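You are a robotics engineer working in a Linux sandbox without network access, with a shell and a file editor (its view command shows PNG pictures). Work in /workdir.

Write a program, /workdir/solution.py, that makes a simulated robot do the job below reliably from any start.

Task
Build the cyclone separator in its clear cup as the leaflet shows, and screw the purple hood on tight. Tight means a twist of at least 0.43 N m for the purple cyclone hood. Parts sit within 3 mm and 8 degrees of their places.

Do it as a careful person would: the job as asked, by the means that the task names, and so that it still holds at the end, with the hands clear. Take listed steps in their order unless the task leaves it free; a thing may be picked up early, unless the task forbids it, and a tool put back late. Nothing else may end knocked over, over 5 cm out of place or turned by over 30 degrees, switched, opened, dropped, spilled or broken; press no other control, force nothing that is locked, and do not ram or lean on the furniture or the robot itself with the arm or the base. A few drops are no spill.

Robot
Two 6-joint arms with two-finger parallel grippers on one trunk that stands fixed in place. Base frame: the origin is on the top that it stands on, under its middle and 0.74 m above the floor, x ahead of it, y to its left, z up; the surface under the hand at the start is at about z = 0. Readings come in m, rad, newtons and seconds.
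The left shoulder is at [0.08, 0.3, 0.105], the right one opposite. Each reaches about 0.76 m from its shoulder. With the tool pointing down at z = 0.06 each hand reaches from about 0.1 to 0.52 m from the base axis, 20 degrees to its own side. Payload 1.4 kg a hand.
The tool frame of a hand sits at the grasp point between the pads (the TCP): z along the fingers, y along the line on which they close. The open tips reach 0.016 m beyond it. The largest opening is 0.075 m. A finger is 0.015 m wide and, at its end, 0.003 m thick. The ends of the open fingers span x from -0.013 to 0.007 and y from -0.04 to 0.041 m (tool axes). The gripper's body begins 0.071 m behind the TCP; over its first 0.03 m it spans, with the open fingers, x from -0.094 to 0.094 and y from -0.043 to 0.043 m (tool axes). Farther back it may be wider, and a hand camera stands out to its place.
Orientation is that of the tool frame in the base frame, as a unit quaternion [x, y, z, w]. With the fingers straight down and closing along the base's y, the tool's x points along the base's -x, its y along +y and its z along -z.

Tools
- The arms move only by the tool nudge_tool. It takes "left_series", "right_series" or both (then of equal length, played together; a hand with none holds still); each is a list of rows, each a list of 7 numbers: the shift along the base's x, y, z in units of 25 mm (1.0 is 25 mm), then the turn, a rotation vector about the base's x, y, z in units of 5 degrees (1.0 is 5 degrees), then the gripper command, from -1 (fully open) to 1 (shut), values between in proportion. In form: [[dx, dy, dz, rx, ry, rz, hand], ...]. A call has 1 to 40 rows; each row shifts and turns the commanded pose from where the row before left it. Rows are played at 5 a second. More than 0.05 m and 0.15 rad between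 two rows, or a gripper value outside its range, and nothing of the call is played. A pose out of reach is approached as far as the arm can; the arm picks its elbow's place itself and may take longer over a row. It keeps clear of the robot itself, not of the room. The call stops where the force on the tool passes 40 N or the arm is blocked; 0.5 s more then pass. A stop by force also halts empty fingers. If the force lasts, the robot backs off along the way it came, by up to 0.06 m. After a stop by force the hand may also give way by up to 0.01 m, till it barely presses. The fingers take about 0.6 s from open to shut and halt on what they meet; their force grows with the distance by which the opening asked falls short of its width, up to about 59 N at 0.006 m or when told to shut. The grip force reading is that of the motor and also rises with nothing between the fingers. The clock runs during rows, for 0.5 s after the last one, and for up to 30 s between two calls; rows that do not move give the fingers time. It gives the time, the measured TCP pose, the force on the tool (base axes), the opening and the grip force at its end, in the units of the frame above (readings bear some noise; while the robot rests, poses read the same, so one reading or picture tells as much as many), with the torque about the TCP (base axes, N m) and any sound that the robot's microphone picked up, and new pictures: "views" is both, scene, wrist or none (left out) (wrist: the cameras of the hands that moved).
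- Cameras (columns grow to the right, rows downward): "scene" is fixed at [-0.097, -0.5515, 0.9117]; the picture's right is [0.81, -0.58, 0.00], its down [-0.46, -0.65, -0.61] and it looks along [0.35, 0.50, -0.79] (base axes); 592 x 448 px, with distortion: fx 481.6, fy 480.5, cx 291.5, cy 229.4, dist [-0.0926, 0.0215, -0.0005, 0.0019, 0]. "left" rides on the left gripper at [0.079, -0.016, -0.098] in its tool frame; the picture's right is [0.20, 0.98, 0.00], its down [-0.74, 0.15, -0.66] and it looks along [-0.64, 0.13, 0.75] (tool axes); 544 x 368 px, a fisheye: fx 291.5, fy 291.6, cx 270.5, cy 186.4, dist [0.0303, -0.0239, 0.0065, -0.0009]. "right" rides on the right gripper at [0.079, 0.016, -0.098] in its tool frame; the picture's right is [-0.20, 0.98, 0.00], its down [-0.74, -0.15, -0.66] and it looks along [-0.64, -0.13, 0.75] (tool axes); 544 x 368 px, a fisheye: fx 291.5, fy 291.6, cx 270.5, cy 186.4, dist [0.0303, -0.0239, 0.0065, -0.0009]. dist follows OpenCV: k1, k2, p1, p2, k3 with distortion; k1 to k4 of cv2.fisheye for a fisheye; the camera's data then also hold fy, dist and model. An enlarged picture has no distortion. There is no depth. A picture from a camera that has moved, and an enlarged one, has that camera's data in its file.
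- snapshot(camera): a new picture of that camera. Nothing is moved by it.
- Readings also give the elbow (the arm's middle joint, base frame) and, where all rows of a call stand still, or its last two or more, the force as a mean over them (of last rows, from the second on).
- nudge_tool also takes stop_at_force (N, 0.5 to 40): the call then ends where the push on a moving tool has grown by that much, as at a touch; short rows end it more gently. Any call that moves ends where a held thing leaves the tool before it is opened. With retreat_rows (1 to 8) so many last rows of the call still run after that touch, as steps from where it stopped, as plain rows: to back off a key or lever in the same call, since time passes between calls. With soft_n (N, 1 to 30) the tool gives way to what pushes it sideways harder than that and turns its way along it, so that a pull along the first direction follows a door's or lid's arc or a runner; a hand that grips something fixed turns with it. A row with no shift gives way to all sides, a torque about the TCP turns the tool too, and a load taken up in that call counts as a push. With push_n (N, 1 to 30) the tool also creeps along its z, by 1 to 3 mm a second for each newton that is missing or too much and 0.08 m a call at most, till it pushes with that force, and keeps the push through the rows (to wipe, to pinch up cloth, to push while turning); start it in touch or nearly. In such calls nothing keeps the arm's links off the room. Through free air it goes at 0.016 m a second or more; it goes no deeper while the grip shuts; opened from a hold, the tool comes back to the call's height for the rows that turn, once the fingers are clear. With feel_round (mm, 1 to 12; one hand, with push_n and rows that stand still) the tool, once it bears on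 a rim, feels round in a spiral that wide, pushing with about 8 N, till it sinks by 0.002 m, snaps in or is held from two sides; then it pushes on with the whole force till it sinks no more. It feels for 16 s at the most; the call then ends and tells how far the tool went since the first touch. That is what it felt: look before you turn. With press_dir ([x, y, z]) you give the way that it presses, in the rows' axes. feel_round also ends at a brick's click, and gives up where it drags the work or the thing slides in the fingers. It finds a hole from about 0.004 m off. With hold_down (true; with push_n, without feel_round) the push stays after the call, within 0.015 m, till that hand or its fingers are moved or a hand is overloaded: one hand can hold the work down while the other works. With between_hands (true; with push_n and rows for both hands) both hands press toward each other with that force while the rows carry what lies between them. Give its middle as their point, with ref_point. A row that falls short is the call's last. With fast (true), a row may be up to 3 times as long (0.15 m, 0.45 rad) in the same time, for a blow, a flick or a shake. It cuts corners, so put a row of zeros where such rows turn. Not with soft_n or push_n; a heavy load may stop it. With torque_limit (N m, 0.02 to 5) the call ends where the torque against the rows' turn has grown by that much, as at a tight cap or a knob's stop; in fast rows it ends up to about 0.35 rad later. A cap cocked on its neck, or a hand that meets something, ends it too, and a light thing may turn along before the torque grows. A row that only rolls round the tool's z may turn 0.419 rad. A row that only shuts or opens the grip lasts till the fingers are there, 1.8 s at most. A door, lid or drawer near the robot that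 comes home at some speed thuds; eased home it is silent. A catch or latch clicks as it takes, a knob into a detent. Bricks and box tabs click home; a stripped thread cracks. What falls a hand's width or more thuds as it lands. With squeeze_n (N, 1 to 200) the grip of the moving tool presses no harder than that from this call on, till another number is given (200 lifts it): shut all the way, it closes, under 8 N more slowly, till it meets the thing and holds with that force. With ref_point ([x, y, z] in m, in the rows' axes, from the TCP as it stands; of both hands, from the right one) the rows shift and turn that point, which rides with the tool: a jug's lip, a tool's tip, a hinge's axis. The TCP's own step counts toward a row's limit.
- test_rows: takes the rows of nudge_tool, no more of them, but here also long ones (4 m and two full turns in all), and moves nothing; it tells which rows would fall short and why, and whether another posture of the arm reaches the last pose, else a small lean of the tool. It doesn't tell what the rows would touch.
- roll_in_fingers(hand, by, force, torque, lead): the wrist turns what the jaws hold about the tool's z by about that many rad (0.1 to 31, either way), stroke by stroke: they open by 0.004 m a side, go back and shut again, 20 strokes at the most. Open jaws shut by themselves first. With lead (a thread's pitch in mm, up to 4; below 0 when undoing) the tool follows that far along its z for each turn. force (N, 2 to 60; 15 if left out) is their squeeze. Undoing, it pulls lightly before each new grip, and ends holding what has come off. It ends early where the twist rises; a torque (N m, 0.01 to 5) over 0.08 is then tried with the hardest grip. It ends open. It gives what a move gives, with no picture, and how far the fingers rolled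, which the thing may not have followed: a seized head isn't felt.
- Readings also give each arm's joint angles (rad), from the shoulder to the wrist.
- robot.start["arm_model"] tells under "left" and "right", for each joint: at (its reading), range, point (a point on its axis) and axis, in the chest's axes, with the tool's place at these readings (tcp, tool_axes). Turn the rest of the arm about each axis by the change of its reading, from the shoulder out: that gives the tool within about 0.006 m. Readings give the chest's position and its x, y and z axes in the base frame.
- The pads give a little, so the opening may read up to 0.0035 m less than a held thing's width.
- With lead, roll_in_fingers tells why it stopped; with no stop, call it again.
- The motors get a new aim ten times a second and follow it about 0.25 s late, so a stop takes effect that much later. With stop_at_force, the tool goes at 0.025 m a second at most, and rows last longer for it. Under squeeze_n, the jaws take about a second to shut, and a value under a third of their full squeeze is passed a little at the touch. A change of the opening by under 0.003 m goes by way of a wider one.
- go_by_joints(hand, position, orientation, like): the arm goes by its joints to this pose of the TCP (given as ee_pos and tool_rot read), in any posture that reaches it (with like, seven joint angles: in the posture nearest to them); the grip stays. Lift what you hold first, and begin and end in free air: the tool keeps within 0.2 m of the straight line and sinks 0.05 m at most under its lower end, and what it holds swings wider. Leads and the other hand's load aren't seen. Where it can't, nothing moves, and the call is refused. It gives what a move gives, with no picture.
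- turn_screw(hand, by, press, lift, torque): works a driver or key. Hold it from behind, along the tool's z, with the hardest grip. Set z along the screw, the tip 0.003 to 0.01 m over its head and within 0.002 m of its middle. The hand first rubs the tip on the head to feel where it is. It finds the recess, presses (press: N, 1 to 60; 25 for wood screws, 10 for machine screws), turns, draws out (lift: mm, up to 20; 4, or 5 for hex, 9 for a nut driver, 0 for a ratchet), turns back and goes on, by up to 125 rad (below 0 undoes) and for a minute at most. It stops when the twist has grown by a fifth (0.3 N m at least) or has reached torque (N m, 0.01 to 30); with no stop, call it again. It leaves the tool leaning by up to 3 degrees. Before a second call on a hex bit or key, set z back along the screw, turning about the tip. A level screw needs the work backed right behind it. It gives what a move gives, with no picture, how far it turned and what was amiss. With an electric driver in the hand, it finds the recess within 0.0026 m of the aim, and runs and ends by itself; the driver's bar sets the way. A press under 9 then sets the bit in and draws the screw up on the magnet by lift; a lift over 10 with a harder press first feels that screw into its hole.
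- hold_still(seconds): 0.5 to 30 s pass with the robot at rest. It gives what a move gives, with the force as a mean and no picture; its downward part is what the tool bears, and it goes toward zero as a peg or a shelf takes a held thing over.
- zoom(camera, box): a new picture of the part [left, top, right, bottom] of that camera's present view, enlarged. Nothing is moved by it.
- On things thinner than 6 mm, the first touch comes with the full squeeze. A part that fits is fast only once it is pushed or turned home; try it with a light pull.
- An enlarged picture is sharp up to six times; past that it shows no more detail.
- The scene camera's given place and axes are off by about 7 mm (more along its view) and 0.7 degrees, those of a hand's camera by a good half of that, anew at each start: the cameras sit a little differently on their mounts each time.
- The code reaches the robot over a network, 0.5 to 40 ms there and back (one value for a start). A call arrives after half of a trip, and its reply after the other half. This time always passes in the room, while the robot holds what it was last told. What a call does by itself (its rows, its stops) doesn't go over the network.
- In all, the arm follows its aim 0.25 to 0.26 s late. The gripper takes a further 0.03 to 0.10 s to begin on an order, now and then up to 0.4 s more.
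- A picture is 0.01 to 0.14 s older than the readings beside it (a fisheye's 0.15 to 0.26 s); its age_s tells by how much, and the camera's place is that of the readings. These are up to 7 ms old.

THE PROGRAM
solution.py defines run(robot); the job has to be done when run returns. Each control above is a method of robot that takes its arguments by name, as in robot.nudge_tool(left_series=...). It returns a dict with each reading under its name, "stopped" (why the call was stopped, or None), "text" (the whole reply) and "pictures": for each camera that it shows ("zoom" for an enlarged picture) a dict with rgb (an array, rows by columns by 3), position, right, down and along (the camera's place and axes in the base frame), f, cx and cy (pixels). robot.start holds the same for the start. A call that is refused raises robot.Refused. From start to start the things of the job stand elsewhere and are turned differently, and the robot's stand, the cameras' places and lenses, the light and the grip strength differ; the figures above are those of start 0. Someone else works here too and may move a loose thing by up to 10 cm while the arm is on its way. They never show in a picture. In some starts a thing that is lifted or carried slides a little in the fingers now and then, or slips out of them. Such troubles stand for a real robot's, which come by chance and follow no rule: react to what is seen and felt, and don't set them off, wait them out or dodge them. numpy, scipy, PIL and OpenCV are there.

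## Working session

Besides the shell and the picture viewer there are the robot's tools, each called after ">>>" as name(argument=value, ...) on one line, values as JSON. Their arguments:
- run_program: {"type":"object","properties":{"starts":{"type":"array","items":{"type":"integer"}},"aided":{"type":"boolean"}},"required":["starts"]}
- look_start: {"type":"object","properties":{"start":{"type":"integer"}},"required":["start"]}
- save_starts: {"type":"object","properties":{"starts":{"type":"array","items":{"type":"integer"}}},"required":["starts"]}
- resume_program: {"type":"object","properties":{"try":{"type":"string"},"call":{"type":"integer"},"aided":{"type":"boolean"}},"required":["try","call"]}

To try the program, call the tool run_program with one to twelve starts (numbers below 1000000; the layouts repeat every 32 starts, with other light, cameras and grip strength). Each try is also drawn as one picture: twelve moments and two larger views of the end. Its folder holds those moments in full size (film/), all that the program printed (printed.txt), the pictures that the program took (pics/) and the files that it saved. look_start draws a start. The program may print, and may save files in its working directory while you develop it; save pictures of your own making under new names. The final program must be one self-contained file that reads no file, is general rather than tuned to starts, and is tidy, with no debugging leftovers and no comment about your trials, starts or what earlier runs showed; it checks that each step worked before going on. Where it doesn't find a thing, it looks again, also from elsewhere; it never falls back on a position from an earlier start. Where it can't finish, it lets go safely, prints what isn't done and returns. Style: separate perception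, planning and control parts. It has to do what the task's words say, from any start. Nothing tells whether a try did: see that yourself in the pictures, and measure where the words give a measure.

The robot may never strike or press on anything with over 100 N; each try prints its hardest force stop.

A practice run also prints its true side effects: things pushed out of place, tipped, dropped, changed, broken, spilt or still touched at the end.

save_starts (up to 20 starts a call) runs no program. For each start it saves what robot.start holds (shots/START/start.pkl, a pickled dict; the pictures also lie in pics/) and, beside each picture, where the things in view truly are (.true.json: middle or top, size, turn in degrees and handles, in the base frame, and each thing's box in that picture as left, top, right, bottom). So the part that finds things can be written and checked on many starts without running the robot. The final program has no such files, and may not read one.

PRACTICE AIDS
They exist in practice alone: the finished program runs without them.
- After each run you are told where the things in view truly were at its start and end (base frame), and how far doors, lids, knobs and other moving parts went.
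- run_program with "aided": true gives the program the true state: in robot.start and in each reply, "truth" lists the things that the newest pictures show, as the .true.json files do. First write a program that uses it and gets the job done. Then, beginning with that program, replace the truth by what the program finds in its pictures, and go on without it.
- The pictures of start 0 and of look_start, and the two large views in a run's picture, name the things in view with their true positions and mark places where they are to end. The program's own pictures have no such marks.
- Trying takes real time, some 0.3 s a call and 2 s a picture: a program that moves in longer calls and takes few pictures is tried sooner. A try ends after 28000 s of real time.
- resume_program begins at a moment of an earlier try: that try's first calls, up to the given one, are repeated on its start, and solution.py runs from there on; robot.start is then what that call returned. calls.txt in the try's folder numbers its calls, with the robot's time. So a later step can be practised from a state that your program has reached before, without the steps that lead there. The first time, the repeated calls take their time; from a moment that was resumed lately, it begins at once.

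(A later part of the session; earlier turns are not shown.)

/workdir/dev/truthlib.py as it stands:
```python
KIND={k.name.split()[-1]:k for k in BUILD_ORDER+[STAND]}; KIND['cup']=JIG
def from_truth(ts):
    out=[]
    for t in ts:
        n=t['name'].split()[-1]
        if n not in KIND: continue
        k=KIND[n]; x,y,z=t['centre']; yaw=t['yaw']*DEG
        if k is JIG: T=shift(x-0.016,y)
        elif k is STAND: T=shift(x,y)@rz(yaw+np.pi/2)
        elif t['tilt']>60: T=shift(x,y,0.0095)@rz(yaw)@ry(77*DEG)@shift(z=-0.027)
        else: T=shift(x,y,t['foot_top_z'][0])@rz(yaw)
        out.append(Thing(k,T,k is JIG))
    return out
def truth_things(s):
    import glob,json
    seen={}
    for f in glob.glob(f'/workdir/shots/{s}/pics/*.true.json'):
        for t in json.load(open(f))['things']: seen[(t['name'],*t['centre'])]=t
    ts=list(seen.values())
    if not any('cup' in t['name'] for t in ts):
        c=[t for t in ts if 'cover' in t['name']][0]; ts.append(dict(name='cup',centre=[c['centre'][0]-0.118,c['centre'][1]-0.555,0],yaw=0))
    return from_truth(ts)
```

```bash
cd /workdir; cat src/f_scouting.py src/g_job.py
```

```text
# =============================================================================
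# The job: what is known of the bench
# =============================================================================

SEARCH_ORDER = [STAND, HOOD, SKIRT, DISC, CONE, DECK, SHROUD, CARTRIDGE, TUBE]
BEFORE_THE_ROBOT = ((0.3, 0.0), 0.2, 0.5)


class Bench:
    """The things that have been found, and the spots where parts may go."""

    def __init__(self):
        self.things, self.jig = [], None
        self.robot_base = np.eye(4)

    @property
    def surroundings(self):
        fixtures = [Thing(MAST, self.robot_base)]
        fixtures += [Thing(ARM_FOOT, self.robot_base @ shift(*BASE * (1, side, 0)))
                     for side in SIDE.values()]
        if self.jig:
            fixtures += [Thing(zone, self.jig.pose) for zone in (LEAFLET_ZONE, NEIGHBOUR_ZONES)]
        return fixtures

    @property
    def obstacles(self):
        return self.things + self.surroundings

    @property
    def region(self):
        """The centre and half sizes of the area in which parts may lie."""
        return (0.3, place(self.jig.pose)[1]), 0.32, 0.46

    @property
    def assembly(self):
        return [thing for thing in self.things if thing.fixed]

    def loose(self, kind):
        return [thing for thing in self.things if thing.kind is kind and not thing.fixed]

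    def but(self, *things):
        return [thing for thing in self.things if thing not in things]

    def missing(self):
        """How many of each kind have not been found."""
        lacking = {kind: max(1, BUILD_ORDER.count(kind)) - sum(t.kind is kind for t in self.things)
                   for kind in SEARCH_ORDER}
        return {kind: count for kind, count in lacking.items() if count > 0}

    def free(self, points, radius, things):
        return np.min([thing.distance(points * (1, 1, 0) + (0, 0, 0.008)) for thing in things], 0) > radius

    def seats(self, kind):
        """The places in the assembly that are open to a part of this kind."""
        decks = [thing.pose for thing in self.assembly if thing.kind is DECK]
        axis = decks[0] if kind in (CONE, DISC) else self.jig.pose @ rz(np.pi / 2)
        axis = levelled(axis, kind.seat * MM)
        poses = [axis @ shift(*hole) for hole in circle(HOLE_CIRCLE, 6)] if kind is CONE else [axis]
        taken = [place(thing.pose) for thing in self.assembly if thing.kind is kind]
        return [Spot(pose, (kind.entry - kind.seat) * MM, (kind.clear - kind.seat) * MM, True,
                     kind.period) for pose in poses
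                if all(norm(place(pose) - other) > 0.015 for other in taken)]

    def stopovers(self, thing, count=12):
        """Spots nearby where the part may be put down, to be gripped anew."""
        kind, others = thing.kind, self.but(thing) + self.surroundings
        points = table_points((0.32, place(self.jig.pose)[1]), 0.2, 0.36, 0.04)
        points = points[self.free(points, kind.shape.size + 0.025, others)]
        points = points[np.argsort(norm(points - thing.middle, axis=1))]
        spots = [Spot(shift(*point)) for point in points[::len(points) // count + 1]]
        if kind is CONE:
            spots = [Spot(stand.pose @ shift(x * MM, y * MM, 0.013), 0.027, 0.045)
                     for stand in self.loose(STAND) for x, y, _, _ in STAND_HOLES]
            spots = [spot for spot in spots if all(
                norm(place(spot.pose) - place(cone.pose)) > 0.015 for cone in self.loose(CONE))]
        if tilt(thing.pose) > 45 * DEG:
            spots += [Spot(pose) for point in points[:12:6]
                      for pose in resting_poses(kind, point, True)[::3]]
        return spots


# =============================================================================
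# The job: taking pictures
# =============================================================================

class Eyes:
    """Takes pictures, and knows where their cameras were and what the robot covers."""

    def __init__(self, link, arms, bench):
        self.link, self.arms, self.bench = link, arms, bench
        self.first_pictures = link.readings["pictures"]
        self.scene_pose = reported_pose(self.first_pictures["scene"])
        self.table_tints = {}

    def pose(self, camera):
        arm = self.arms.get(camera)
        return arm.model.camera(arm.joints) if arm else self.scene_pose

    def view(self, camera, picture):
        covers = [moved_balls(self.bench.robot_base, balls) for balls in MAST_COVERS]
        for name, arm in self.arms.items():
            margin = 0.008 if name != camera else 0.0005 if arm.calibration.done else 0.004
            groups = arm_covers(arm.model, arm.joints, arm.width, margin)
            covers += groups[:-1] if name == camera else groups
        view = View(picture, self.pose(camera), covers)
        view.table_tint = self.table_tints.get(camera)
        return view

    def wide(self, camera):
        view = self.view(camera, self.link.call("snapshot", camera=camera)["pictures"][camera])
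        tint = view.measure_table(table_points(*BEFORE_THE_ROBOT, 0.012))
        if tint is not None:
            view.table_tint = self.table_tints[camera] = tint
        return view

    def zoom(self, camera, box):
        return self.view(camera, self.link.call("zoom", camera=camera, box=box)["pictures"]["zoom"])

    def close(self, camera, points):
        """An enlarged view of the points."""
        lens = Lens(self.first_pictures[camera])
        return self.zoom(camera, lens.box_round(apply(inv(self.pose(camera)), points), 75))

    def tiles(self, region):
        """Enlarged views of the scene camera that together show the region."""
        whole = View(self.first_pictures["scene"], self.scene_pose, [])
        points = table_points(*region, 0.02) + (0, 0, 0.025)
        pixels = whole.project(points[whole.shows(points)])
        if not len(pixels):
            return []
        picture = np.array([whole.lens.width, whole.lens.height])
        size = picture * np.clip(whole.scale(points.mean(0)) / 1000, 1 / 6, 1)
        low = np.minimum(pixels.min(0) - 0.05 * size, picture - size).clip(0)
        high = np.minimum(pixels.max(0) - 0.95 * size, picture - size).clip(low)
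        counts = np.ceil((high - low) / (0.9 * size)).astype(int) + 1
        corners = np.c_[tuple(grid(*map(np.linspace, low, high, counts)))]
        return [self.zoom("scene", [int(value) for value in (*corner, *(corner + size))])
                for corner in corners
                if (np.abs(pixels - corner - size / 2) < 0.45 * size).all(1).sum() > 10]

    def scene_past(self, arm, joints):
        """What the scene camera would show with the arm in that posture."""
        return View(self.first_pictures["scene"], self.scene_pose,
                    arm_covers(arm.model, joints, FULL_OPENING, 0))

    def would_show(self, arm, postures, points):
        """Which points the hand camera would show well, from each posture."""
        covers = arm_covers(arm.model, arm.joints, FULL_OPENING, 0.006)[4:-1]
        now = View(self.first_pictures[arm.name], self.pose(arm.name), covers)
        alike = apply(now.pose @ inv(arm.model.camera(postures)), points)
        return now.shows(alike) & now.lens.inside(now.project(alike), 25) & (now.scale(alike) > 600)


# =============================================================================
# The job: finding the things and keeping track of them
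# =============================================================================

class Scout:
    """Looks for things with all three cameras, and checks on them as the work goes on."""

    def __init__(self, arms, bench, eyes, mover):
        self.arms, self.bench, self.eyes, self.mover = arms, bench, eyes, mover

    def survey(self):
        self.find_jig()
        views = self.eyes.tiles(self.bench.region)
        for arm in sorted(self.arms.values(),
                          key=lambda arm: -norm(arm.model.foot - self.bench.jig.middle)):
            views += self.calibrate(arm)
        ready = [arm for arm in self.arms.values() if arm.calibration.done]
        if not ready:
            raise Trouble("no hand camera could make out the jig")
        drift = [place(arm.model.tool(arm.home) - forward(arm.side, arm.home)) for arm in ready]
        self.bench.robot_base = shift(*np.mean(drift, 0)[:2])
        self.search(views)

    def find_jig(self):
        """Finds the jig, from which all places are then counted."""
        points = table_points(*BEFORE_THE_ROBOT, 0.02)
        hidden = {name: np.ones(len(points)) for name in self.arms}
        for _ in range(4):
            for name, arm in self.arms.items():
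                postures = parkings(arm.side)
                covered = np.array([~self.eyes.scene_past(arm, joints).shows(points)
                                    for joints in postures])
                best = (covered @ hidden[name] + 0.01 * hidden[name].sum() * np.arange(4)).argmin()
                hidden[name] *= 1 + 9 * covered[best]
                arm.parking = postures[best]
                self.mover.park(arm)
            self.eyes.wide("scene")
            for jig in find(self.eyes.tiles(BEFORE_THE_ROBOT), JIG, 1, BEFORE_THE_ROBOT, []):
                jig = Thing(JIG, levelled(jig.pose), fixed=True)
                view = self.eyes.close("scene", jig.hull)
                pose, fit = measure_camera(view, jig, 0.5, SCENE_CAMERA_DOUBT)
                if fit.support > SURE - 0.1:
                    self.eyes.scene_pose, self.bench.jig, self.bench.things = pose, jig, [jig]
                    return
        raise Trouble("the jig with the cup was not found")

    def calibrate(self, arm, wanted=6):
        """Sights the jig from several postures; gives the wide views that were taken."""
        jig, calibration = self.bench.jig, arm.calibration
        postures = lookouts(self.mover.space(arm, high=True))
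        shown = self.eyes.would_show(arm, postures, apply(jig.pose, JIG.dabs)).mean(1)
        postures, shown, views = postures[shown > 0.8], shown[shown > 0.8], []
        for _ in range(min(2 * wanted, len(postures))):
            away = norm(place(arm.model.camera(postures)) - jig.middle, axis=1)
            worth = (calibration.gain(postures) + 8 * shown - 10 * away
                     - 0.5 * np.abs(postures - arm.joints).max(1))
            shown[worth.argmax()] = -np.inf
            try:
                self.mover.travel(arm, postures[worth.argmax()], FULL_OPENING)
            except Trouble:
                continue
            views += self.sight_jig(arm)
            if len(views) >= wanted:
                calibration.tcp = measure_tcp(views, arm.model.nominal_mount)
                calibration.solve()
                if calibration.done:
                    break
        return views

    def sight_jig(self, arm):
        jig, calibration = self.bench.jig, arm.calibration
        wide = self.eyes.wide(arm.name)
        for doubt in sorted({np.clip(3 * calibration.doubt(arm.joints), 2, 9), 9}):
            pose, fit = measure_camera(wide, jig, doubt, HAND_CAMERA_DOUBT)
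            if fit.support > SURE - 0.1:
                close = self.eyes.close(arm.name, apply(wide.pose @ inv(pose), jig.hull))
                close.pose = pose
                wide.pose, fit = measure_camera(close, jig, 0.5, HAND_CAMERA_DOUBT)
                if fit.support > SURE - 0.05:
                    calibration.add(arm.joints, wide.pose, fit.information)
                    return [wide]
        return []

    def search(self, views, region=None, looks=8):
        """Finds the missing things, looking with the hands where the views show nothing."""
        bench, region = self.bench, region or self.bench.region
        points = table_points(*region, 0.025) + (0, 0, 0.02)
        weights = np.ones(len(points))
        for look in range(looks + 1):
            for kind, count in bench.missing().items():
                bench.things += find(views, kind, count, region, bench.obstacles)
            if not bench.missing() or look == looks:
                return
            weights *= bench.free(points, 0.005, bench.obstacles)
            for view in views:
                weights[view.unhidden(points, bench.things)] *= 0.2
            views, looked_at = self.look_at(points, weights / (weights.sum() + 1e-12))
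            weights[looked_at] *= 0.5

    def look_at(self, points, weights):
        """Views from the posture that shows most of the weighted points, and those points."""
        options = []
        for name in self.mover.spaces():
            arm = self.arms[name]
            postures = lookouts(self.mover.space(arm, high=True))
            shown = self.eyes.would_show(arm, postures, points)
            worth = shown @ weights * (1.5 if arm is self.mover.active else 1)
            options += [(worth[i], arm, postures[i], shown[i]) for i in np.argsort(-worth)[:4]]
        for _, arm, posture, shown in sorted(options, key=lambda option: -option[0]):
            try:
                self.mover.travel(arm, posture, FULL_OPENING)
            except Trouble:
                continue
            return [self.eyes.wide(arm.name)], shown
        raise Trouble("neither hand can look round")

    def follow_moves(self, views):
        """Finds loose things again that the views no longer show at their places."""
        for thing in self.bench.things:
            others = self.bench.but(thing)
            if not thing.fixed and has_left(views, thing, others):
                for moved in find(views, thing.kind, 1, (thing.middle, 0.12, 0.12),
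                                  others + self.bench.surroundings):
                    thing.pose = moved.pose

    def update(self, kind):
        """Brings the bench up to date before a part of this kind is fetched."""
        views = self.eyes.tiles(self.bench.region)
        self.follow_moves(views)
        if self.bench.missing():
            if self.mover.active:
                views.append(self.eyes.wide(self.mover.active.name))
            self.search(views, looks=8 if kind in self.bench.missing() else 0)
        if not self.bench.loose(kind):
            raise Trouble("it was not found")

    def confirm(self, arm, thing):
        """Measures a part that the hand is about to grip; Trouble if it has been moved."""
        others, expected = self.bench.but(thing), thing.middle
        wide = self.eyes.wide(arm.name)
        view = self.eyes.close(arm.name, np.vstack([thing.hull + 0.012, thing.hull - 0.012]))
        fit = measure_loose(view, thing, others)
        if fit.support < SURE or has_left([view], thing.at(fit.pose), others):
            self.bench.things.remove(thing)
            self.search([wide, *self.eyes.tiles((expected, 0.15, 0.15))], (expected, 0.13, 0.13), 2)
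            raise Trouble("it is no longer where it was seen")
        thing.pose = fit.pose
        if norm(thing.middle - expected) > 0.012:
            raise Trouble("it has been moved")

    def check_grip(self, arm):
        """Measures how the part sits in the fingers."""
        if not arm.holds(arm.load.thing.kind):
            raise Trouble("it has slipped from the fingers")
        view = self.eyes.close(arm.name, arm.held.hull)
        fit = measure_held(view, arm.held, self.bench.but(arm.load.thing), arm.tool)
        if fit.support > SURE - 0.1:
            arm.load.pose = inv(arm.tool) @ fit.pose

    def apparent(self, arm, spot, part):
        """The spot's pose as the hand camera sees it, with the view that shows it."""
        if not spot.final:
            return spot.pose, self.eyes.close(arm.name, part.hull)
        assembly = self.bench.assembly
        view = self.eyes.close(arm.name, np.vstack([part.hull, *(t.hull for t in assembly[-7:])]))
        loose = [thing for thing in self.bench.things if not thing.fixed]
        others = [part] + [thing for thing in loose if norm(thing.middle - part.middle) > 1e-6
                           and not (arm.load and thing is arm.load.thing)]
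        return measure_assembly(view, assembly, others).motion @ spot.pose, view


# =============================================================================
# The job: building
# =============================================================================

ATTEMPTS = 7
PRESS = 0.007           # how far the aim goes beyond a seat, to press the part home
STALLED = 0.0045        # a part that stays this much higher than its aim has caught on something
NUDGES = np.array([(0, 0), (0, 0), (1.5, 0), (-1.5, 0), (0, 1.5), (0, -1.5)]) * MM
TIGHT_MOMENT = 0.7      # N m as read; some 0.1 of it is the joints' own friction
THREAD_STIFFNESS = 0.026 / DEG
MOST_TURN = 900 * DEG


class Job:
    def __init__(self, robot):
        link = Link(robot)
        self.arms = {name: Arm(link, name) for name in SIDE}
        self.bench = Bench()
        self.mover = Mover(self.arms, self.bench)
        self.eyes = Eyes(link, self.arms, self.bench)
        self.scout = Scout(self.arms, self.bench, self.eyes, self.mover)
        self.to_do = [f"putting in the {kind.name}" for kind in BUILD_ORDER] + ["screwing it tight"]

    def run(self):
        self.mover.rise()
        self.scout.survey()
        for kind in BUILD_ORDER:
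            self.persist(self.build_in, kind)
        self.persist(self.tighten, HOOD)

    def persist(self, step, kind):
        """Tries the next step till it reports that it is done."""
        failures = 0
        for _ in range(ATTEMPTS):
            try:
                if step(kind, failures):
                    self.to_do.pop(0)
                    return
            except Trouble as trouble:
                print(f"{self.to_do[0]}: {trouble}")
                failures += 1
                self.free_hand()
        raise Trouble(f"{self.to_do[0]} did not work")

    def build_in(self, kind, failures):
        """Makes one move with a part; whether that has put it in its seat."""
        self.scout.update(kind)
        move = self.choose_move(kind, failures)
        arm = self.arms[move.hand]
        self.pick(arm, move)
        self.put(arm, move.spot)
        return move.thing.fixed

    def choose_move(self, kind, failures):
        planner = MovePlanner(self.mover.spaces())
        thing, seat = planner.match(self.bench.loose(kind), self.bench.seats(kind))
        moves = planner.moves(thing, seat, lambda: self.bench.stopovers(thing))
        for move in moves[failures:] + moves[:failures]:
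            arm = self.arms[move.hand]
            tools = [pose @ grip @ back for back in (BACK_OFF, np.eye(4), BACK_OFF) for pose, grip
                     in [(thing.pose, move.grip)]] + [move.spot.pose @ move.grip_at_spot]
            if arm.reaches(arm.model.solve(np.array(tools))):
                return move
        raise Trouble("neither hand can get at it")

    def pick(self, arm, move):
        thing = move.thing
        self.mover.travel(arm, arm.model.solve(thing.pose @ move.grip @ BACK_OFF),
                          openings(thing.kind)[0])
        self.scout.confirm(arm, thing)
        tool = thing.pose @ move.grip
        arm.straight([tool @ shift(z=-0.035), tool], APPROACH)
        arm.settle(tool, PAD, 1.8 * MM)
        arm.grip(thing)
        arm.straight([shift(z=LIFT) @ arm.tool], APPROACH)
        self.scout.check_grip(arm)

    def carry(self, arm, spot):
        """Brings the held part over the spot, turned as suits the arm best."""
        thing = arm.load.thing
        spins = np.arange(0, 2 * np.pi - DEG, spot.period or 10 * DEG)
        options = rz(spins) @ inv(arm.load.pose)
        costs = place_cost(self.mover.space(arm), thing, spot, options)
        for index in np.argsort(costs)[:min(4, np.isfinite(costs).sum())]:
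            if arm.reaches(arm.model.solve(spot.pose @ options[index][None])):
                over = over_spot(arm.model, thing.kind, spot, options[index])
                self.mover.travel(arm, arm.model.solve(over))
                return
        raise Trouble("it cannot be put in as it is held")

    def put(self, arm, spot):
        thing = arm.load.thing
        self.carry(arm, spot)
        target = spot.pose
        for nudge in NUDGES:
            above = shift(z=spot.entry + LOOK_ABOVE) @ tool_for(arm, target, spot.period)
            arm.straight([above], APPROACH)
            self.scout.check_grip(arm)
            target, _ = self.scout.apparent(arm, spot, arm.held)
            if self.lower(arm, spot, shift(*nudge) @ target):
                break
        else:
            raise Trouble("it does not go in")
        thing.pose = spot.pose @ inv(target) @ arm.held.pose
        arm.let_go(openings(thing.kind)[1])
        self.mover.back_off(arm)
        self.verify(arm, thing, spot)

    def lower(self, arm, spot, target):
        """Lowers the held part onto the target; whether it went all the way."""
        tool = tool_for(arm, target, spot.period)
        poised = shift(z=spot.entry + 0.003) @ tool
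        arm.straight([poised], INSERT)
        arm.settle(poised, place(arm.load.pose), 1.2 * MM)
        first = max(spot.entry - 0.009, -PRESS)
        for height in np.linspace(first, -PRESS, int(np.ceil((first + PRESS) / 0.02)) + 1):
            arm.straight([shift(z=height) @ tool], INSERT, touching=True)
            if place(arm.held.pose)[2] - place(target)[2] > max(height, 0) + STALLED:
                return False
        return True

    def verify(self, arm, thing, spot):
        """Looks at a part that has been let go, and notes it as built in if it sits well."""
        target, view = self.scout.apparent(arm, spot, thing)
        seated = target @ rz(spin_to(spot.pose, thing.pose, spot.period))
        fit = measure_seated([view], thing.at(seated), self.bench.but(thing))
        if fit.support < SURE - 0.1:
            self.bench.things.remove(thing)
            raise Trouble("it cannot be made out where it was put")
        error = inv(seated) @ fit.pose
        thing.pose = spot.pose @ inv(target) @ fit.pose
        if spot.final:
            if norm(place(error)) > 3 * MM or tilt(error) > 3 * DEG:
                raise Trouble("it does not sit right")
            thing.pose, thing.fixed = spot.pose @ rz(heading(inv(spot.pose) @ thing.pose)), True

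    def tighten(self, kind, failures):
        """Screws the hood on, stroke by stroke, till the twist says that it is tight."""
        hood, = (thing for thing in self.bench.assembly if thing.kind is kind)
        hand, stroke = screwing_stroke(self.mover.spaces(), hood)
        if hand is None:
            raise Trouble("neither hand can turn it")
        arm, turned = self.arms[hand], 0.0
        axis = shift(*place(hood.pose))
        self.mover.travel(arm, arm.model.solve(axis @ stroke[0] @ BACK_OFF), openings(kind)[0])
        way_back = [axis @ stroke[0]]
        while turned < MOST_TURN:
            arm.straight(way_back, APPROACH if len(way_back) == 1 else CARRY)
            arm.grip(hood)
            angle, tight = self.twist(arm, axis @ stroke[0], (len(stroke) - 1) * 5 * DEG)
            turned += angle
            arm.let_go(openings(kind)[0])
            if tight:
                self.mover.back_off(arm)
                return True
            axis = shift(*place(hood.pose)) @ shift(z=-THREAD_LEAD * turned)
            way_back = list(axis @ stroke[::-4])
        raise Trouble("it does not get tight")

    def twist(self, arm, start, stroke):
        """One clockwise stroke, pressing lightly: how far it went, and whether it ended tight."""
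        axis, angle = place(self.bench.jig.pose), 0.0
        while angle < stroke - DEG:
            moment = float(arm.read("moment")[2])
            step = np.clip((TIGHT_MOMENT - moment) / THREAD_STIFFNESS, 3 * DEG, 20 * DEG)
            angles = np.linspace(angle, min(angle + step, stroke), 3)[1:]
            turns = twist(np.outer(angles, (0, 0, 0, 0, 0, -1)), axis)
            arm.straight(list(shift(z=-PRESS) @ turns @ start), APPROACH, touching=True)
            angle = angles[-1]
            if arm.read("moment")[2] > TIGHT_MOMENT - 0.03:
                return angle, True
        return angle, False

    def free_hand(self):
        """After a trouble: puts down what is held, and draws the hand back."""
        arm = self.mover.active
        if not arm:
            return
        thing = arm.load.thing if arm.load else None
        if thing and not thing.fixed and arm.holds(thing.kind):
            for spot in self.bench.stopovers(arm.held):
                try:
                    return self.put(arm, spot)
                except Trouble:
                    if not arm.load:
                        break
        if arm.load and not thing.fixed:
            self.bench.things.remove(thing)
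        arm.let_go(min(max(arm.opening, arm.width + 0.011), FULL_OPENING))
        self.mover.back_off(arm)


def run(robot):
    job = Job(robot)
    try:
        job.run()
    except Trouble as trouble:
        print(f"Stopped: {trouble}. Not done: {', '.join(job.to_do)}.")
    try:
        if job.mover.active:
            job.mover.park(job.mover.active)
    except Trouble as trouble:
        print(f"The hand could not be parked: {trouble}.")
```

```bash
cd /workdir; cat dev/wrap.py dev/lib.py dev/bundle.py show.py; cat /tmp/b1.py; ls runs dev
```

```text
# ============================ development logging ============================
import pickle,io,os,time,traceback,builtins
class DEV:
    log=[]; views=[]; truth=[]; job=None; t0=time.time(); notes=[]; moves=[]
def note(*a):
    s='%6.1f '%(DEV.job.arms['left'].link.readings['clock'] if DEV.job else 0)+' '.join(str(x) for x in a)
    with open('notes.txt','a') as f: f.write(s+'\n')
def print(*a):
    note('PRINT',*a); builtins.print(*a)
class _P(pickle.Pickler):
    def persistent_id(s,o):
        if isinstance(o,Kind): return ('kind',o.name)
        if isinstance(o,View) and hasattr(o,'num'): return ('view',o.num,o.pose.tolist(),None if o.table_tint is None else list(o.table_tint))
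        if isinstance(o,Thing): return ('thing',o.kind.name,o.pose.tolist(),o.fixed)
        if isinstance(o,Fit): return ('fit',o.pose.tolist(),o.motion.tolist(),float(o.support),o.count,o.information.tolist())
def _dump(o):
    b=io.BytesIO(); _P(b).dump(o); return b.getvalue()
def _append(name,o):
    with open(name,'ab') as f: pickle.dump(o,f)
def _r(v,k=1): return '['+' '.join('%.*f'%(k,x) for x in np.ravel(v))+']'
def _true_pose(t):
    n=t['name'].split()[-1]; k=KIND.get(n)
    if k is None or 'centre' not in t: return None
    return k,np.array(t['centre']),t
def _vs_truth(thing):
    j=DEV.job.bench.jig
    if j is None or DEV.true_jig is None: return ''
    W=DEV.true_jig@inv(j.pose); m=apply(W,thing.middle[None])[0]
    c=[x for x in map(_true_pose,DEV.truth) if x and x[0] is thing.kind]
    if not c: return 'no truth'
    k,p,t=min(c,key=lambda x:norm(x[1]-m))
    s='err%s tilt %.1f/%s'%(_r((m-p)*1000),tilt(thing.pose)/DEG,t['tilt'])
    if k.period: s+=' yaw %.1f'%(wrap(heading(W@thing.pose)-t['yaw']*DEG-(np.pi/2 if k is STAND else 0),k.period)/DEG)
    return s+' true%s'%_r(p*1000,0)
DEV.true_jig=None
KIND={k.name.split()[-1]:k for k in BUILD_ORDER+[STAND]}
_call=Link.call
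def _logged_call(self,control,**a):
    r=_call(self,control,**a)
    if r.get('truth'):
        DEV.truth=r['truth']
        for t in r['truth']:
            if t['name'].endswith('cup') and DEV.true_jig is None: DEV.true_jig=shift(t['centre'][0]-0.016,t['centre'][1])
    if control=='test_rows' and 'every row is in reach' not in r['text']: note('  test_rows:',r['text'][:260].replace('\n',' '))
    if control=='nudge_tool':
        extra=[l for l in r['text'].split('\n') if not l.startswith(('left','right','chest','clock','truth'))]
        if extra: note('  >>',str(extra)[:300])
    return r
Link.call=_logged_call
_view=Eyes.view
def _logged_view(self,camera,picture):
    v=_view(self,camera,picture); v.num=len(DEV.views); DEV.views.append(None)
    os.makedirs('dbg',exist_ok=True); cv2.imwrite('dbg/%03d.png'%v.num,picture['rgb'][...,::-1],[cv2.IMWRITE_PNG_COMPRESSION,1]); cv2.imwrite('dbg/%03dc.png'%v.num,v.covered)
    _append('views.pkl',dict(num=v.num,camera=camera,meta={k:x for k,x in picture.items() if k!='rgb'},truth=DEV.truth,pose=v.pose,clock=self.link.readings['clock'],
        arms={h:dict(joints=a.joints,readout=a.readout,trend=a.trend,errors=a.model.errors,mount=a.model.nominal_mount,width=a.width,force=a.read('ft_force')) for h,a in self.arms.items()}))
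    return v
Eyes.view=_logged_view
def _wrap(name):
    f=globals()[name]
    def g(*a):
        blob=_dump(a); t=time.process_time(); r=f(*a); t=time.process_time()-t
        n=len(DEV.log); DEV.log.append(None); j=DEV.job.bench.jig
        _append('log.pkl',dict(n=n,name=name,args=blob,result=_dump(r),jig=None if j is None else j.pose,true_jig=DEV.true_jig))
        vs=a[0] if isinstance(a[0],list) else [a[0]]; tag='#%d %s v%s %.1fs'%(n,name,vs[-1].num if vs else None,t)
        if name=='find': note(tag,a[1].name,len(r),'of',a[2],*[_r(x.middle*1000,0) for x in r])
        elif name=='has_left':
            if r: note(tag,a[1].kind.name,'LEFT')
        elif name=='measure_camera': note(tag,'reach %.1f sup %.2f n %d'%(a[2],r[1].support,r[1].count),_r(mmdeg(gap(r[0],a[0].pose))))
        elif name=='measure_tcp': note(tag,None if r is None else _r((r-place(inv(a[1])))*1000))
        elif name=='measure_assembly': note(tag,'sup %.2f n %d'%(r.support,r.count),'top moves',_r((a[1][-1].at(r.motion@a[1][-1].pose).middle-a[1][-1].middle)*1000),_r(mmdeg(gap(r.motion,np.eye(4)))[3:]))
        else: note(tag,a[1].kind.name.split()[-1],'sup %.2f n %d'%(r.support,r.count),'moved',_r(mmdeg(gap(r.pose,a[1].pose))),_vs_truth(a[1].at(r.pose)))
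        return r
    globals()[name]=g
def mmdeg(v): return np.asarray(v)*np.repeat([1000,1/DEG],3)
for _n in 'find has_left measure_camera measure_tcp measure_assembly measure_loose measure_held measure_seated'.split(): _wrap(_n)
_follow=Arm.follow
def _logged_follow(self,corners,speed,touching=False):
    q0,a0,t0,l0=self.readout,self.aim,self.trend.copy(),self.lags.copy()
    try: _follow(self,corners,speed,touching)
    finally:
        T=self.model.tool(np.array(corners[-1]))
        _append('moves.pkl',dict(arm=self.name,q0=q0,aim0=a0,trend0=t0,lags=l0,corners=np.array(corners),speed=speed,touching=touching,q=self.readout,aim=self.aim,trend=self.trend,load=self.load.thing.kind.name if self.load else None))
        note('   %s v%.2f%s at'%(self.name[0],speed,'T' if touching else ''),_r(place(self.tool)*1000,0),'err',_r(mmdeg(gap(self.tool,T))),'F',_r(self.read('ft_force'),0),'Mz %.2f'%self.read('moment')[2],'w %.1f'%(self.width*1000))
Arm.follow=_logged_follow
def _trace(cls,name,after=None):
    f=getattr(cls,name)
    def g(self,*a):
        t=time.time(); r=f(self,*a); note('== %s %.0fs real %.0f'%(name,time.time()-t,time.time()-DEV.t0),after(self,a,r) if after else ''); return r
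    setattr(cls,name,g)
def _move(s,a,m):
    arm=s.arms[m.hand]; q=arm.model.solve(m.thing.pose@m.grip); u=arm.model.solve(m.spot.pose@m.grip_at_spot)
    return '%s %s cost %.1f pitch %.0f final %s'%(m.thing.kind.name.upper(),m.hand,m.cost,np.degrees(np.arcsin(-m.grip[2,0])),m.spot.final)+_r(q/DEG,0)+_r(u/DEG,0)
_trace(Job,'choose_move',_move)
_trace(Scout,'calibrate',lambda s,a,r:_r(a[0].model.errors/np.r_[[DEG]*6,[MM]*3,[DEG]*3,[MM]*3,[DEG]*3])+' resid '+' '.join('%.1f'%(norm(apply(a[0].model.camera(q)@inv(c),s.bench.jig.middle[None])[0]-s.bench.jig.middle)*1000) for q,c,_ in a[0].calibration.sightings))
def _surveyed(s,a,r):
    seen={}
    for v in _load('views.pkl'):
        for t in v['truth']: seen[(t['name'],*t['centre'])]=t
    DEV.truth=list(seen.values())
    return 'base '+_r(place(s.bench.robot_base)*1000)+(' true offset '+_r(mmdeg(gap(s.bench.jig.pose,DEV.true_jig))) if DEV.true_jig is not None else '')+''.join('\n         %s %s'%(t.kind.name.split()[-1],_vs_truth(t)) for t in s.bench.things[1:])
def _load(name):
    out=[]
    with open(name,'rb') as f:
        while True:
            try: out.append(pickle.load(f))
            except EOFError: return out
_trace(Scout,'survey',_surveyed)
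_trace(Job,'lower',lambda s,a,r:str(r)+' z %.1f'%((place(a[0].held.pose)[2]-place(a[2])[2])*1000))
_init=Job.__init__
def _job_init(self,robot): _init(self,robot); DEV.job=self
Job.__init__=_job_init
_run=run
def run(robot):
    try: _run(robot)
    except Exception: print(traceback.format_exc()[-1200:])
    note('END real %.0f'%(time.time()-DEV.t0)); builtins.print('end; to do:',len(DEV.job.to_do),'real %.0f'%(time.time()-DEV.t0))
import sys,json,glob,pickle,time,os
for f in sorted(glob.glob('/workdir/src/[a-g]*.py')): exec(compile(open(f).read(),f,'exec'))
np.set_printoptions(precision=3,suppress=True,linewidth=170)
exec(open('/workdir/dev/truthlib.py').read())
def draw(view,things,others=(),scale=1.5,col=(0,255,0),im=None,mask=True):
    if im is None:
        im=view.picture['rgb'].copy()
        if mask: im[view.covered>0]=im[view.covered>0]*0.7+np.array([70,0,0])
        im=cv2.resize(im,None,fx=scale,fy=scale,interpolation=cv2.INTER_CUBIC)
    if things:
        for u,v in Outline(view,things,others).pixels: cv2.circle(im,(int(((u+.5)*scale-.5)*16),int(((v+.5)*scale-.5)*16)),10,col,-1,cv2.LINE_AA,4)
    return im
def tile(ims,cols,path='/tmp/m.png',scale=1):
    ims=[cv2.resize(i,None,fx=scale,fy=scale,interpolation=cv2.INTER_AREA) for i in ims] if scale!=1 else ims
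    h=max(i.shape[0] for i in ims); w=max(i.shape[1] for i in ims); M=np.zeros((h*((len(ims)+cols-1)//cols),w*cols,3),np.uint8)
    for k,i in enumerate(ims): M[k//cols*h:k//cols*h+i.shape[0],k%cols*w:k%cols*w+i.shape[1]]=i
    cv2.imwrite(path,M[...,::-1])
def label(im,t): im=im.copy(); cv2.putText(im,t,(5,18),0,0.55,(0,0,0),3); cv2.putText(im,t,(5,18),0,0.55,(255,255,0),1); return im
def nominal(h):
    s=SIDE[h]; return frame([[0.2028*s,0.9792,0],[-0.7385,0.153*s,-0.657],[-0.643,0.1333*s,0.754]],(0.079,-0.016*s,-0.098))
def q6(r,h): return np.array(r[h+'_joint angles'])[[0,1,3,4,5,6]]
def mmdeg(v): return np.round(np.asarray(v)*np.repeat([1000,1/DEG],3),1)
import io
KINDS={k.name:k for k in list(globals().values()) if isinstance(k,Kind)}
def _loadall(name):
    out=[]
    if not os.path.exists(name): return out
    with open(name,'rb') as f:
        while True:
            try: out.append(pickle.load(f))
            except EOFError: return out
class Run:
    def __init__(s,n):
        s.dir=sorted(glob.glob('/workdir/runs/%03d_*'%n))[-1]; s.views=_loadall(s.dir+'/views.pkl'); s.log=_loadall(s.dir+'/log.pkl'); s.cache={}
        s.jig=next((e['jig'] for e in s.log if e['jig'] is not None),None); s.true_jig=s.log[-1]['true_jig'] if s.log else None
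    @property
    def moves(s): return _loadall(s.dir+'/moves.pkl')
    def view(s,n,pose=None,tint=None):
        m=s.views[n]; v=View(dict(m['meta'],rgb=cv2.imread(s.dir+'/dbg/%03d.png'%n)[...,::-1].copy()),m['pose'] if pose is None else np.array(pose),[])
        v.covered=cv2.imread(s.dir+'/dbg/%03dc.png'%n,0); v.table_tint=None if tint is None else np.array(tint); v.num=n; v.info=m; return v
    def un(s,blob):
        things={}
        class U(pickle.Unpickler):
            def persistent_load(u,p):
                if p[0]=='kind': return KINDS[p[1]]
                if p[0]=='view': return s.view(*p[1:])
                if p[0]=='thing': return things.setdefault(str(p),Thing(KINDS[p[1]],np.array(p[2]),p[3]))
                if p[0]=='fit': return Fit(np.array(p[1]),np.array(p[2]),p[3],p[4],np.array(p[5]))
        return U(io.BytesIO(blob)).load()
    def call(s,n): e=s.log[n]; return e['name'],s.un(e['args']),s.un(e['result'])
    def truth(s,vnum):
        "true things of a view, in the program's world"
        W=s.jig@inv(s.true_jig); return [t.at(W@t.pose) for t in from_truth(s.views[vnum]['truth'])]
    def picture(s,n,scale=1,again=False):
        name,a,r=s.call(n)
        if again: r=globals()[name](*a)
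        v=a[0][-1] if isinstance(a[0],list) else a[0]
        if name=='measure_camera': v.pose=r[0]; return label(draw(v,[a[1]],scale=scale),'#%d %.2f'%(n,r[1].support))
        if name=='measure_assembly': return label(draw(v,[t.at(r.motion@t.pose) for t in a[1]],a[2],scale=scale),'#%d %.2f'%(n,r.support))
        im=draw(v,[a[1]],a[2],scale=scale,col=(255,0,0))
        if name=='has_left': return label(im,'#%d %s'%(n,r))
        return label(draw(v,[a[1].at(r.pose)],a[2],scale=scale,im=im),'#%d %s %.2f'%(n,name[8:],r.support))
def bundle(make,P,fixed,obs,rounds=(4,3,2,2),verbose=True,sig=1.5):
    """make(P)->Shape; obs: list of dict(view,pose,others,doubt,centre); P dict mm."""
    names=[k for k in P if k not in fixed]; P0=dict(P); P=dict(P); n=len(names)
    for o in obs: o['motion']=np.eye(4)
    for width in rounds:
        shape=make(P); kind=Kind('x',shape); pert=[make({**P,k:P[k]+1e-3}) for k in names]; data=[]
        for o in obs:
            v=o['view']; T=o['motion']@o['pose']; th=Thing(kind,T); eye=place(inv(T)@v.pose); step=max(3/v.scale(th.middle),shape.size/60)*1.00037
            loc,al=shape.edges(eye,step); pts=apply(T,loc); seen=v.unhidden(pts,[th,*o.get('others',[])])
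            pix=v.project(pts[seen]); tan=v.project(pts[seen]+1e-4*(al@T[:3,:3].T)[seen])-pix; nor=tan[:,::-1]*(-1,1)/(norm(tan,axis=1,keepdims=True)+1e-12)
            off,st=v.edges_across(pix,nor,width); Js=[]
            for s in pert:
                l=s.edges(eye,step)[0]
                Js.append(((v.project(apply(T,l)[seen])-pix)*nor).sum(1)/1e-3 if len(l)==len(loc) else np.zeros(len(pix)))
            c=o['centre']; sl=((v.project(pts[seen]+1e-5*np.eye(3)[:,None])-pix)*nor).sum(-1).T/1e-5
            data.append((off,st,np.array(Js).T,np.c_[sl,np.cross(pts[seen]-c,sl)]))
        x=np.zeros(n+6*len(obs))
        for spread in np.geomspace(width/2,0.7,5):
            H=np.zeros((len(x),len(x))); g=np.zeros(len(x)); sup=[]
            H[:n,:n]+=np.eye(n)/sig**2; g[:n]-=(x[:n]+np.array([P[k]-P0[k] for k in names]))/sig**2
            for i,(o,(off,st,Js,Jp)) in enumerate(zip(obs,data)):
                ix=np.r_[np.arange(n),n+6*i+np.arange(6)]; J=np.c_[Js,Jp]; m=off-(J@x[ix])[:,None]
                w=st*np.exp(-0.5*(m/spread)**2); t=w.sum(1)+1e-12; r=(w*m).sum(1)/t; wt=np.minimum(1,1.5*(w*st).sum(1)/t)*t/(t+0.15); sup.append(wt.mean())
                W=J.T*wt/spread**2/3; H[np.ix_(ix,ix)]+=W@J; g[ix]+=W@r
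                tr=inv(o['doubt']); j=ix[n:]; H[np.ix_(j,j)]+=tr; g[j]-=tr@(x[j]+gap(o['motion']@shift(*o['centre']),shift(*o['centre'])))
            x+=np.linalg.solve(H,g)
        for k,dx in zip(names,x): P[k]+=dx
        for i,o in enumerate(obs): o['motion']=twist(x[n+6*i:n+6*i+6],o['centre'])@o['motion']
    sd=np.sqrt(np.diag(inv(H)))[:n]
    if verbose: print(' '.join('%s=%.2f(%.2f)'%(k,P[k],s) for k,s in zip(names,sd))); print('support',np.round(sup,2))
    return P
import sys
exec(open('/workdir/dev/lib.py').read())
R=Run(int(sys.argv[1])); cols=int(sys.argv[2]); sc=float(sys.argv[3]); ims=[]
for a in sys.argv[4:]:
    if a[0]=='v': ims.append(label(draw(R.view(int(a[1:])),[],scale=sc),a))
    elif a[0]=='r': ims.append(label(draw(R.view(int(a[1:])),[],scale=sc,mask=False),a))
    elif a[0]=='a': ims.append(R.picture(int(a[1:]),sc,True))
    else: ims.append(R.picture(int(a),sc))
tile(ims,cols)
exec(open('/workdir/dev/lib.py').read()); exec(open('/workdir/dev/bundle.py').read())
R=Run(21)
def make(p):
    bi,bo,bw,bz=p['bi'],p['bo'],p['bw'],p['bz']
    return Shape([(0,p['z0']),(p['R'],p['z0']),(p['R'],p['zb']),(0,p['zb'])],
      rings=[(x,y,p['sz'],p['sr']) for x in (-p['sx0'],p['sx1']) for y in (-p['sy'],p['sy'])]+[(0,0,p['zr'],p['ro']),(0,0,p['zr2'],p['ri'])],
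      boxes=[((-p['x0'],p['x1']),(-p['y'],p['y']),(0,9)),((-bo,-bi),(-bw,bw),(9,bz)),((-bw,bw),(bi,bo),(9,bz)),((-bw,bw),(-bo,-bi),(9,bz)),
        ((p['h0'],p['h1']),(p['hy0'],p['hy1']),(9,p['hz'])),((p['h0'],p['h1']),(-p['hy1'],-p['hy0']),(9,p['hz']))],bands=[(57,62,9,89)])
P=dict(z0=11,R=61,zb=21.5,sz=9.5,sr=4,sx0=68,sx1=92,sy=68,zr=89,zr2=89,ro=61,ri=58,x0=78,x1=102,y=78,bi=62,bo=74,bw=14,bz=25,h0=61.5,h1=92,hy0=9.8,hy1=21,hz=25)
obs=[]
for n in (5,7,9,11,13,15,18,20,22,24,26,28):
    _,a,r=R.call(n); v=a[0]; v.pose=r[0]; obs.append(dict(view=v,pose=a[1].pose,doubt=doubts(10,10,10,2,2,2),centre=place(v.pose)))
P=bundle(make,P,['y'],obs,rounds=(5,4,3,3,2,2))
K=Kind('x',make(P))
tile([draw(o['view'],[Thing(K,o['motion']@o['pose'])],scale=1.6) for o in (obs[1],obs[8],obs[9],obs[5])],2)
print([t for t in R.views[40]['truth'] if 'cup' in t['name']])

for h,idx in (('right',range(6)),('left',range(6,12))):
    m=obs[idx[0]]['view'].info['arms'][h]; C=Calibration(ArmModel(SIDE[h],m['mount']))
    for i in idx:
        o=obs[i]; v=o['view']; jig=Thing(K,o['pose']); v.pose=inv(o['motion'])@v.pose
        pose,fit=measure_camera(v,jig,0.5,HAND_CAMERA_DOUBT); pose=shift(0.292,0.065)@inv(o['pose'])@pose
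        C.add(v.info['arms'][h]['joints'],pose,fit.information)
    print(h,C.model.errors/np.r_[[DEG]*6,[MM]*3,[DEG]*3,[MM]*3,[DEG]*3]); c0=np.array([[0.292,0.065,0.06]])
    for q,c,cov in C.sightings: print(mmdeg(gap(C.model.camera(q),c)),(apply(C.model.camera(q)@inv(c),c0)-c0)[0]*1000,mmdeg(np.sqrt(np.diag(cov))*10)/10)
dev:
base.py
bundle.py
cal0.py
cam.py
e1.py
e10.py
e11.py
e12.py
e13.py
e2.py
e3.py
e4.py
e5.py
e6.py
e7.py
e8.py
e9.py
exp_lib2.py
explore_lib.py
geo.py
kin.py
lib.py
model0.py
plantest.py
shapes0.py
truthlib.py
wrap.py

runs:
002_start0
003_start4
004_start0
005_start0
006_start0
007_start0
008_start0
009_start0
010_start0
011_start0
012_start0
013_start0
014_start0
015_start0
016_start0
017_start0
018_start0
019_start0
020_start0
021_start32
022_start32
```

```bash
cd /workdir; grep -E 'measure_(loose|held|seated|assembly)|PRINT|== ' runs/022_start32/notes.txt | cut -c1-190 | head -70
```

```text
  35.5 == calibrate 39s real 58 [-0.2 -0.0 0.3 4.7 0.4 3.0 14.9 -21.4 -3.3 -0.4 -0.4 -0.0 -4.5 -2.4 7.6 0.0 -0.1 0.1] resid 1.0 0.7 1.5 0.7 1.1 1.1
  62.0 == calibrate 39s real 98 [0.3 0.4 -0.4 1.7 -1.4 2.2 7.7 -12.0 -4.6 0.2 -0.8 -0.0 3.2 2.0 -1.3 -0.1 0.3 -0.0] resid 0.9 1.1 0.6 1.5 1.7 0.7
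  62.0 == survey 98s real 102 base [-2.8 -20.5 0.0] true offset [-1.3 -19.0 0.0 0.0 0.0 -0.7]
  62.0 == choose_move 1s real 110 GREY DUST TUBE left cost 0.3 pitch 20 final True[28 25 87 47 90 -4][46 3 111 44 91 -1]
  70.1 #51 measure_loose v43 0.1s tube sup 0.57 n 454 moved [3.1 -1.5 -1.1 -0.1 -0.5 4.5] err[3.9 -0.5 -1.6] tilt 0.5/0 true[443 103 34]
  77.0 #53 measure_held v44 0.4s tube sup 0.52 n 420 moved [-0.4 0.2 1.9 -0.1 -0.2 -0.0] err[2.0 0.4 1.1] tilt 0.2/1 true[443 103 56]
  82.5 #54 measure_held v45 0.4s tube sup 0.54 n 444 moved [0.7 -0.1 -5.3 0.0 -0.1 0.0] err[2.2 -0.7 0.1] tilt 0.3/1 true[290 65 71]
  82.5 #55 measure_assembly v46 0.1s sup 0.72 n 550 top moves [1.2 -0.7 0.7] [-0.1 -0.3 0.0]
  87.6 == lower 4s real 137 True z -0.3
  91.3 #56 measure_assembly v47 0.1s sup 0.73 n 612 top moves [1.3 -0.1 0.7] [-0.1 -0.2 0.1]
  91.3 #57 measure_seated v47 0.1s tube sup 0.70 n 222 moved [0.6 -0.2 -1.2 -0.1 -0.1 0.0] err[2.1 -0.3 -1.0] tilt 0.4/0 true[292 65 48]
  91.3 == choose_move 0s real 147 ORANGE DUST SKIRT left cost 0.4 pitch 20 final True[-11 -23 143 41 98 16][46 3 111 44 91 -1]
  95.3 #71 measure_loose v55 0.1s skirt sup 0.52 n 465 moved [4.1 5.2 -1.7 0.6 0.1 -0.5] err[3.7 5.1 -1.4] tilt 0.5/0 true[258 349 14]
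  95.3 PRINT putting in the orange dust skirt: it is no longer where it was seen
  99.8 == choose_move 0s real 160 ORANGE DUST SKIRT left cost 0.4 pitch 25 final True[-9 -28 147 38 102 22][47 -1 117 38 91 -1]
 101.8 #86 measure_loose v64 0.1s skirt sup 0.49 n 470 moved [1.6 2.2 -2.0 0.3 0.2 -6.4] err[3.4 5.5 -1.8] tilt 0.5/0 true[258 349 14]
 101.8 PRINT putting in the orange dust skirt: it is no longer where it was seen
 106.0 == choose_move 0s real 172 ORANGE DUST SKIRT left cost 0.5 pitch 20 final True[-9 -22 142 43 103 33][46 3 111 44 91 -1]
 107.9 #101 measure_loose v73 0.1s skirt sup 0.56 n 437 moved [2.3 3.5 -4.1 -0.1 0.5 5.6] err[1.8 4.9 -2.5] tilt 0.7/0 true[258 349 14]
 114.2 #103 measure_held v74 0.3s skirt sup 0.49 n 427 moved [1.8 -2.0 4.7 -0.5 -0.8 0.6] err[0.1 2.5 1.8] tilt 0.6/0 true[261 349 39]
 121.1 #104 measure_held v75 0.4s skirt sup 0.48 n 428 moved [0.1 -0.0 -0.1 0.0 -0.5 -0.2] err[0.9 -0.7 1.3] tilt 0.7/1 true[291 66 108]
 121.1 #105 measure_assembly v76 0.1s sup 0.73 n 392 top moves [1.2 -0.6 0.5] [-0.1 -0.3 0.0]
 128.6 == lower 8s real 201 True z -0.1
 132.3 #106 measure_assembly v77 0.1s sup 0.69 n 703 top moves [1.0 -0.5 0.8] [-0.1 -0.3 0.0]
 132.3 #107 measure_seated v77 0.1s skirt sup 0.72 n 166 moved [-0.7 0.0 -1.7 2.0 2.5 5.0] err[0.9 0.1 -1.0] tilt 2.9/0 true[292 64 59]
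 132.3 PRINT putting in the orange dust skirt: it does not sit right
 136.3 == choose_move 1s real 215 ORANGE DUST SKIRT left cost 0.2 pitch 25 final True[45 2 113 42 86 -12][47 -1 117 38 91 -1]
 138.3 #121 measure_loose v85 0.1s skirt sup 0.60 n 272 moved [-2.1 1.9 3.2 -0.0 -0.1 -2.8] err[-2.2 2.4 1.5] tilt 3.1/0 true[292 64 59]
 143.8 #123 measure_held v86 0.4s skirt sup 0.48 n 445 moved [3.3 -4.0 -0.4 -1.8 -1.5 -1.5] err[0.8 -0.3 1.7] tilt 0.9/0 true[291 64 82]
 148.1 #124 measure_held v87 0.4s skirt sup 0.48 n 444 moved [-0.1 0.1 0.1 0.2 -0.1 -1.2] err[0.8 -0.8 1.4] tilt 0.3/0 true[291 65 108]
 148.1 #125 measure_assembly v88 0.1s sup 0.71 n 412 top moves [0.7 -1.5 0.4] [-0.2 -0.2 -0.1]
 155.4 == lower 10s real 248 True z 0.8
 159.1 #126 measure_assembly v89 0.1s sup 0.70 n 694 top moves [0.9 -1.0 0.8] [-0.2 -0.2 -0.0]
 159.1 #127 measure_seated v89 0.1s skirt sup 0.70 n 174 moved [-1.6 1.5 0.4 1.4 1.2 6.3] err[-0.4 0.2 1.2] tilt 1.5/0 true[292 65 59]
 159.1 == choose_move 1s real 261 MESH SHROUD left cost 0.1 pitch 20 final True[-3 14 105 40 92 1][37 0 107 52 93 4]
 162.9 #140 measure_loose v97 0.1s shroud sup 0.47 n 742 moved [2.4 -0.2 -1.7 0.4 0.2 1.8] err[3.3 1.3 -1.8] tilt 0.4/0 true[442 268 25]
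 162.9 PRINT putting in the mesh shroud: it is no longer where it was seen
 167.2 == choose_move 1s real 277 MESH SHROUD left cost 0.1 pitch 25 final True[-1 8 113 34 98 12][38 -4 112 46 94 5]
 169.3 #154 measure_loose v106 0.1s shroud sup 0.45 n 755 moved [2.6 1.5 -1.0 0.4 0.3 2.3] err[3.3 2.4 -1.1] tilt 0.4/0 true[442 268 25]
 169.3 PRINT putting in the mesh shroud: it is no longer where it was seen
 173.5 == choose_move 1s real 293 MESH SHROUD left cost 0.1 pitch 20 final True[-3 15 104 40 90 -4][37 0 107 52 93 4]
 175.7 #168 measure_loose v115 0.1s shroud sup 0.50 n 712 moved [1.9 0.2 -1.0 0.9 0.0 -6.9] err[2.8 1.1 -1.1] tilt 0.5/0 true[442 268 25]
 175.7 PRINT putting in the mesh shroud: it is no longer where it was seen
 179.9 == choose_move 1s real 308 MESH SHROUD left cost 0.1 pitch 25 final True[-3 11 110 33 90 -3][38 -4 112 46 94 5]
 182.0 #182 measure_loose v124 0.1s shroud sup 0.47 n 727 moved [3.2 0.5 -0.4 0.7 0.0 -4.5] err[3.8 1.3 -0.5] tilt 0.4/0 true[442 268 25]
 182.0 PRINT putting in the mesh shroud: it is no longer where it was seen
 186.3 == choose_move 1s real 323 MESH SHROUD left cost 0.1 pitch 20 final True[14 15 104 40 91 -2][56 1 106 52 89 -6]
 188.6 #196 measure_loose v133 0.1s shroud sup 0.49 n 747 moved [2.1 1.1 -0.9 0.2 -0.1 9.6] err[2.7 2.1 -1.0] tilt 0.1/0 true[442 268 25]
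 188.6 PRINT putting in the mesh shroud: it is no longer where it was seen
 193.3 == choose_move 1s real 338 MESH SHROUD left cost 0.1 pitch 20 final True[-3 16 103 40 89 -8][37 0 107 52 93 4]
 195.6 #210 measure_loose v142 0.1s shroud sup 0.51 n 713 moved [1.0 -2.0 -1.5 0.8 0.6 -2.8] err[3.7 0.1 -1.8] tilt 0.6/0 true[442 268 25]
 195.6 PRINT putting in the mesh shroud: it is no longer where it was seen
 199.8 == choose_move 1s real 354 MESH SHROUD left cost 0.1 pitch 20 final True[14 16 103 41 92 3][56 1 106 52 89 -6]
 202.0 #224 measure_loose v151 0.1s shroud sup 0.52 n 747 moved [3.2 0.5 -1.2 -0.0 0.4 2.2] err[4.3 2.1 -1.3] tilt 0.7/0 true[442 268 25]
 202.0 PRINT putting in the mesh shroud: it is no longer where it was seen
 206.8 PRINT Stopped: putting in the mesh shroud did not work. Not done: putting in the mesh shroud, putting in the white cone deck, putting in the yellow cyclone cone, putting in the yellow
```

```bash
cd /workdir; python3 show.py 22 4 0.9 51 53 54 57 71 86 101 104 140 154 168 182
```

```text
(no output)
```

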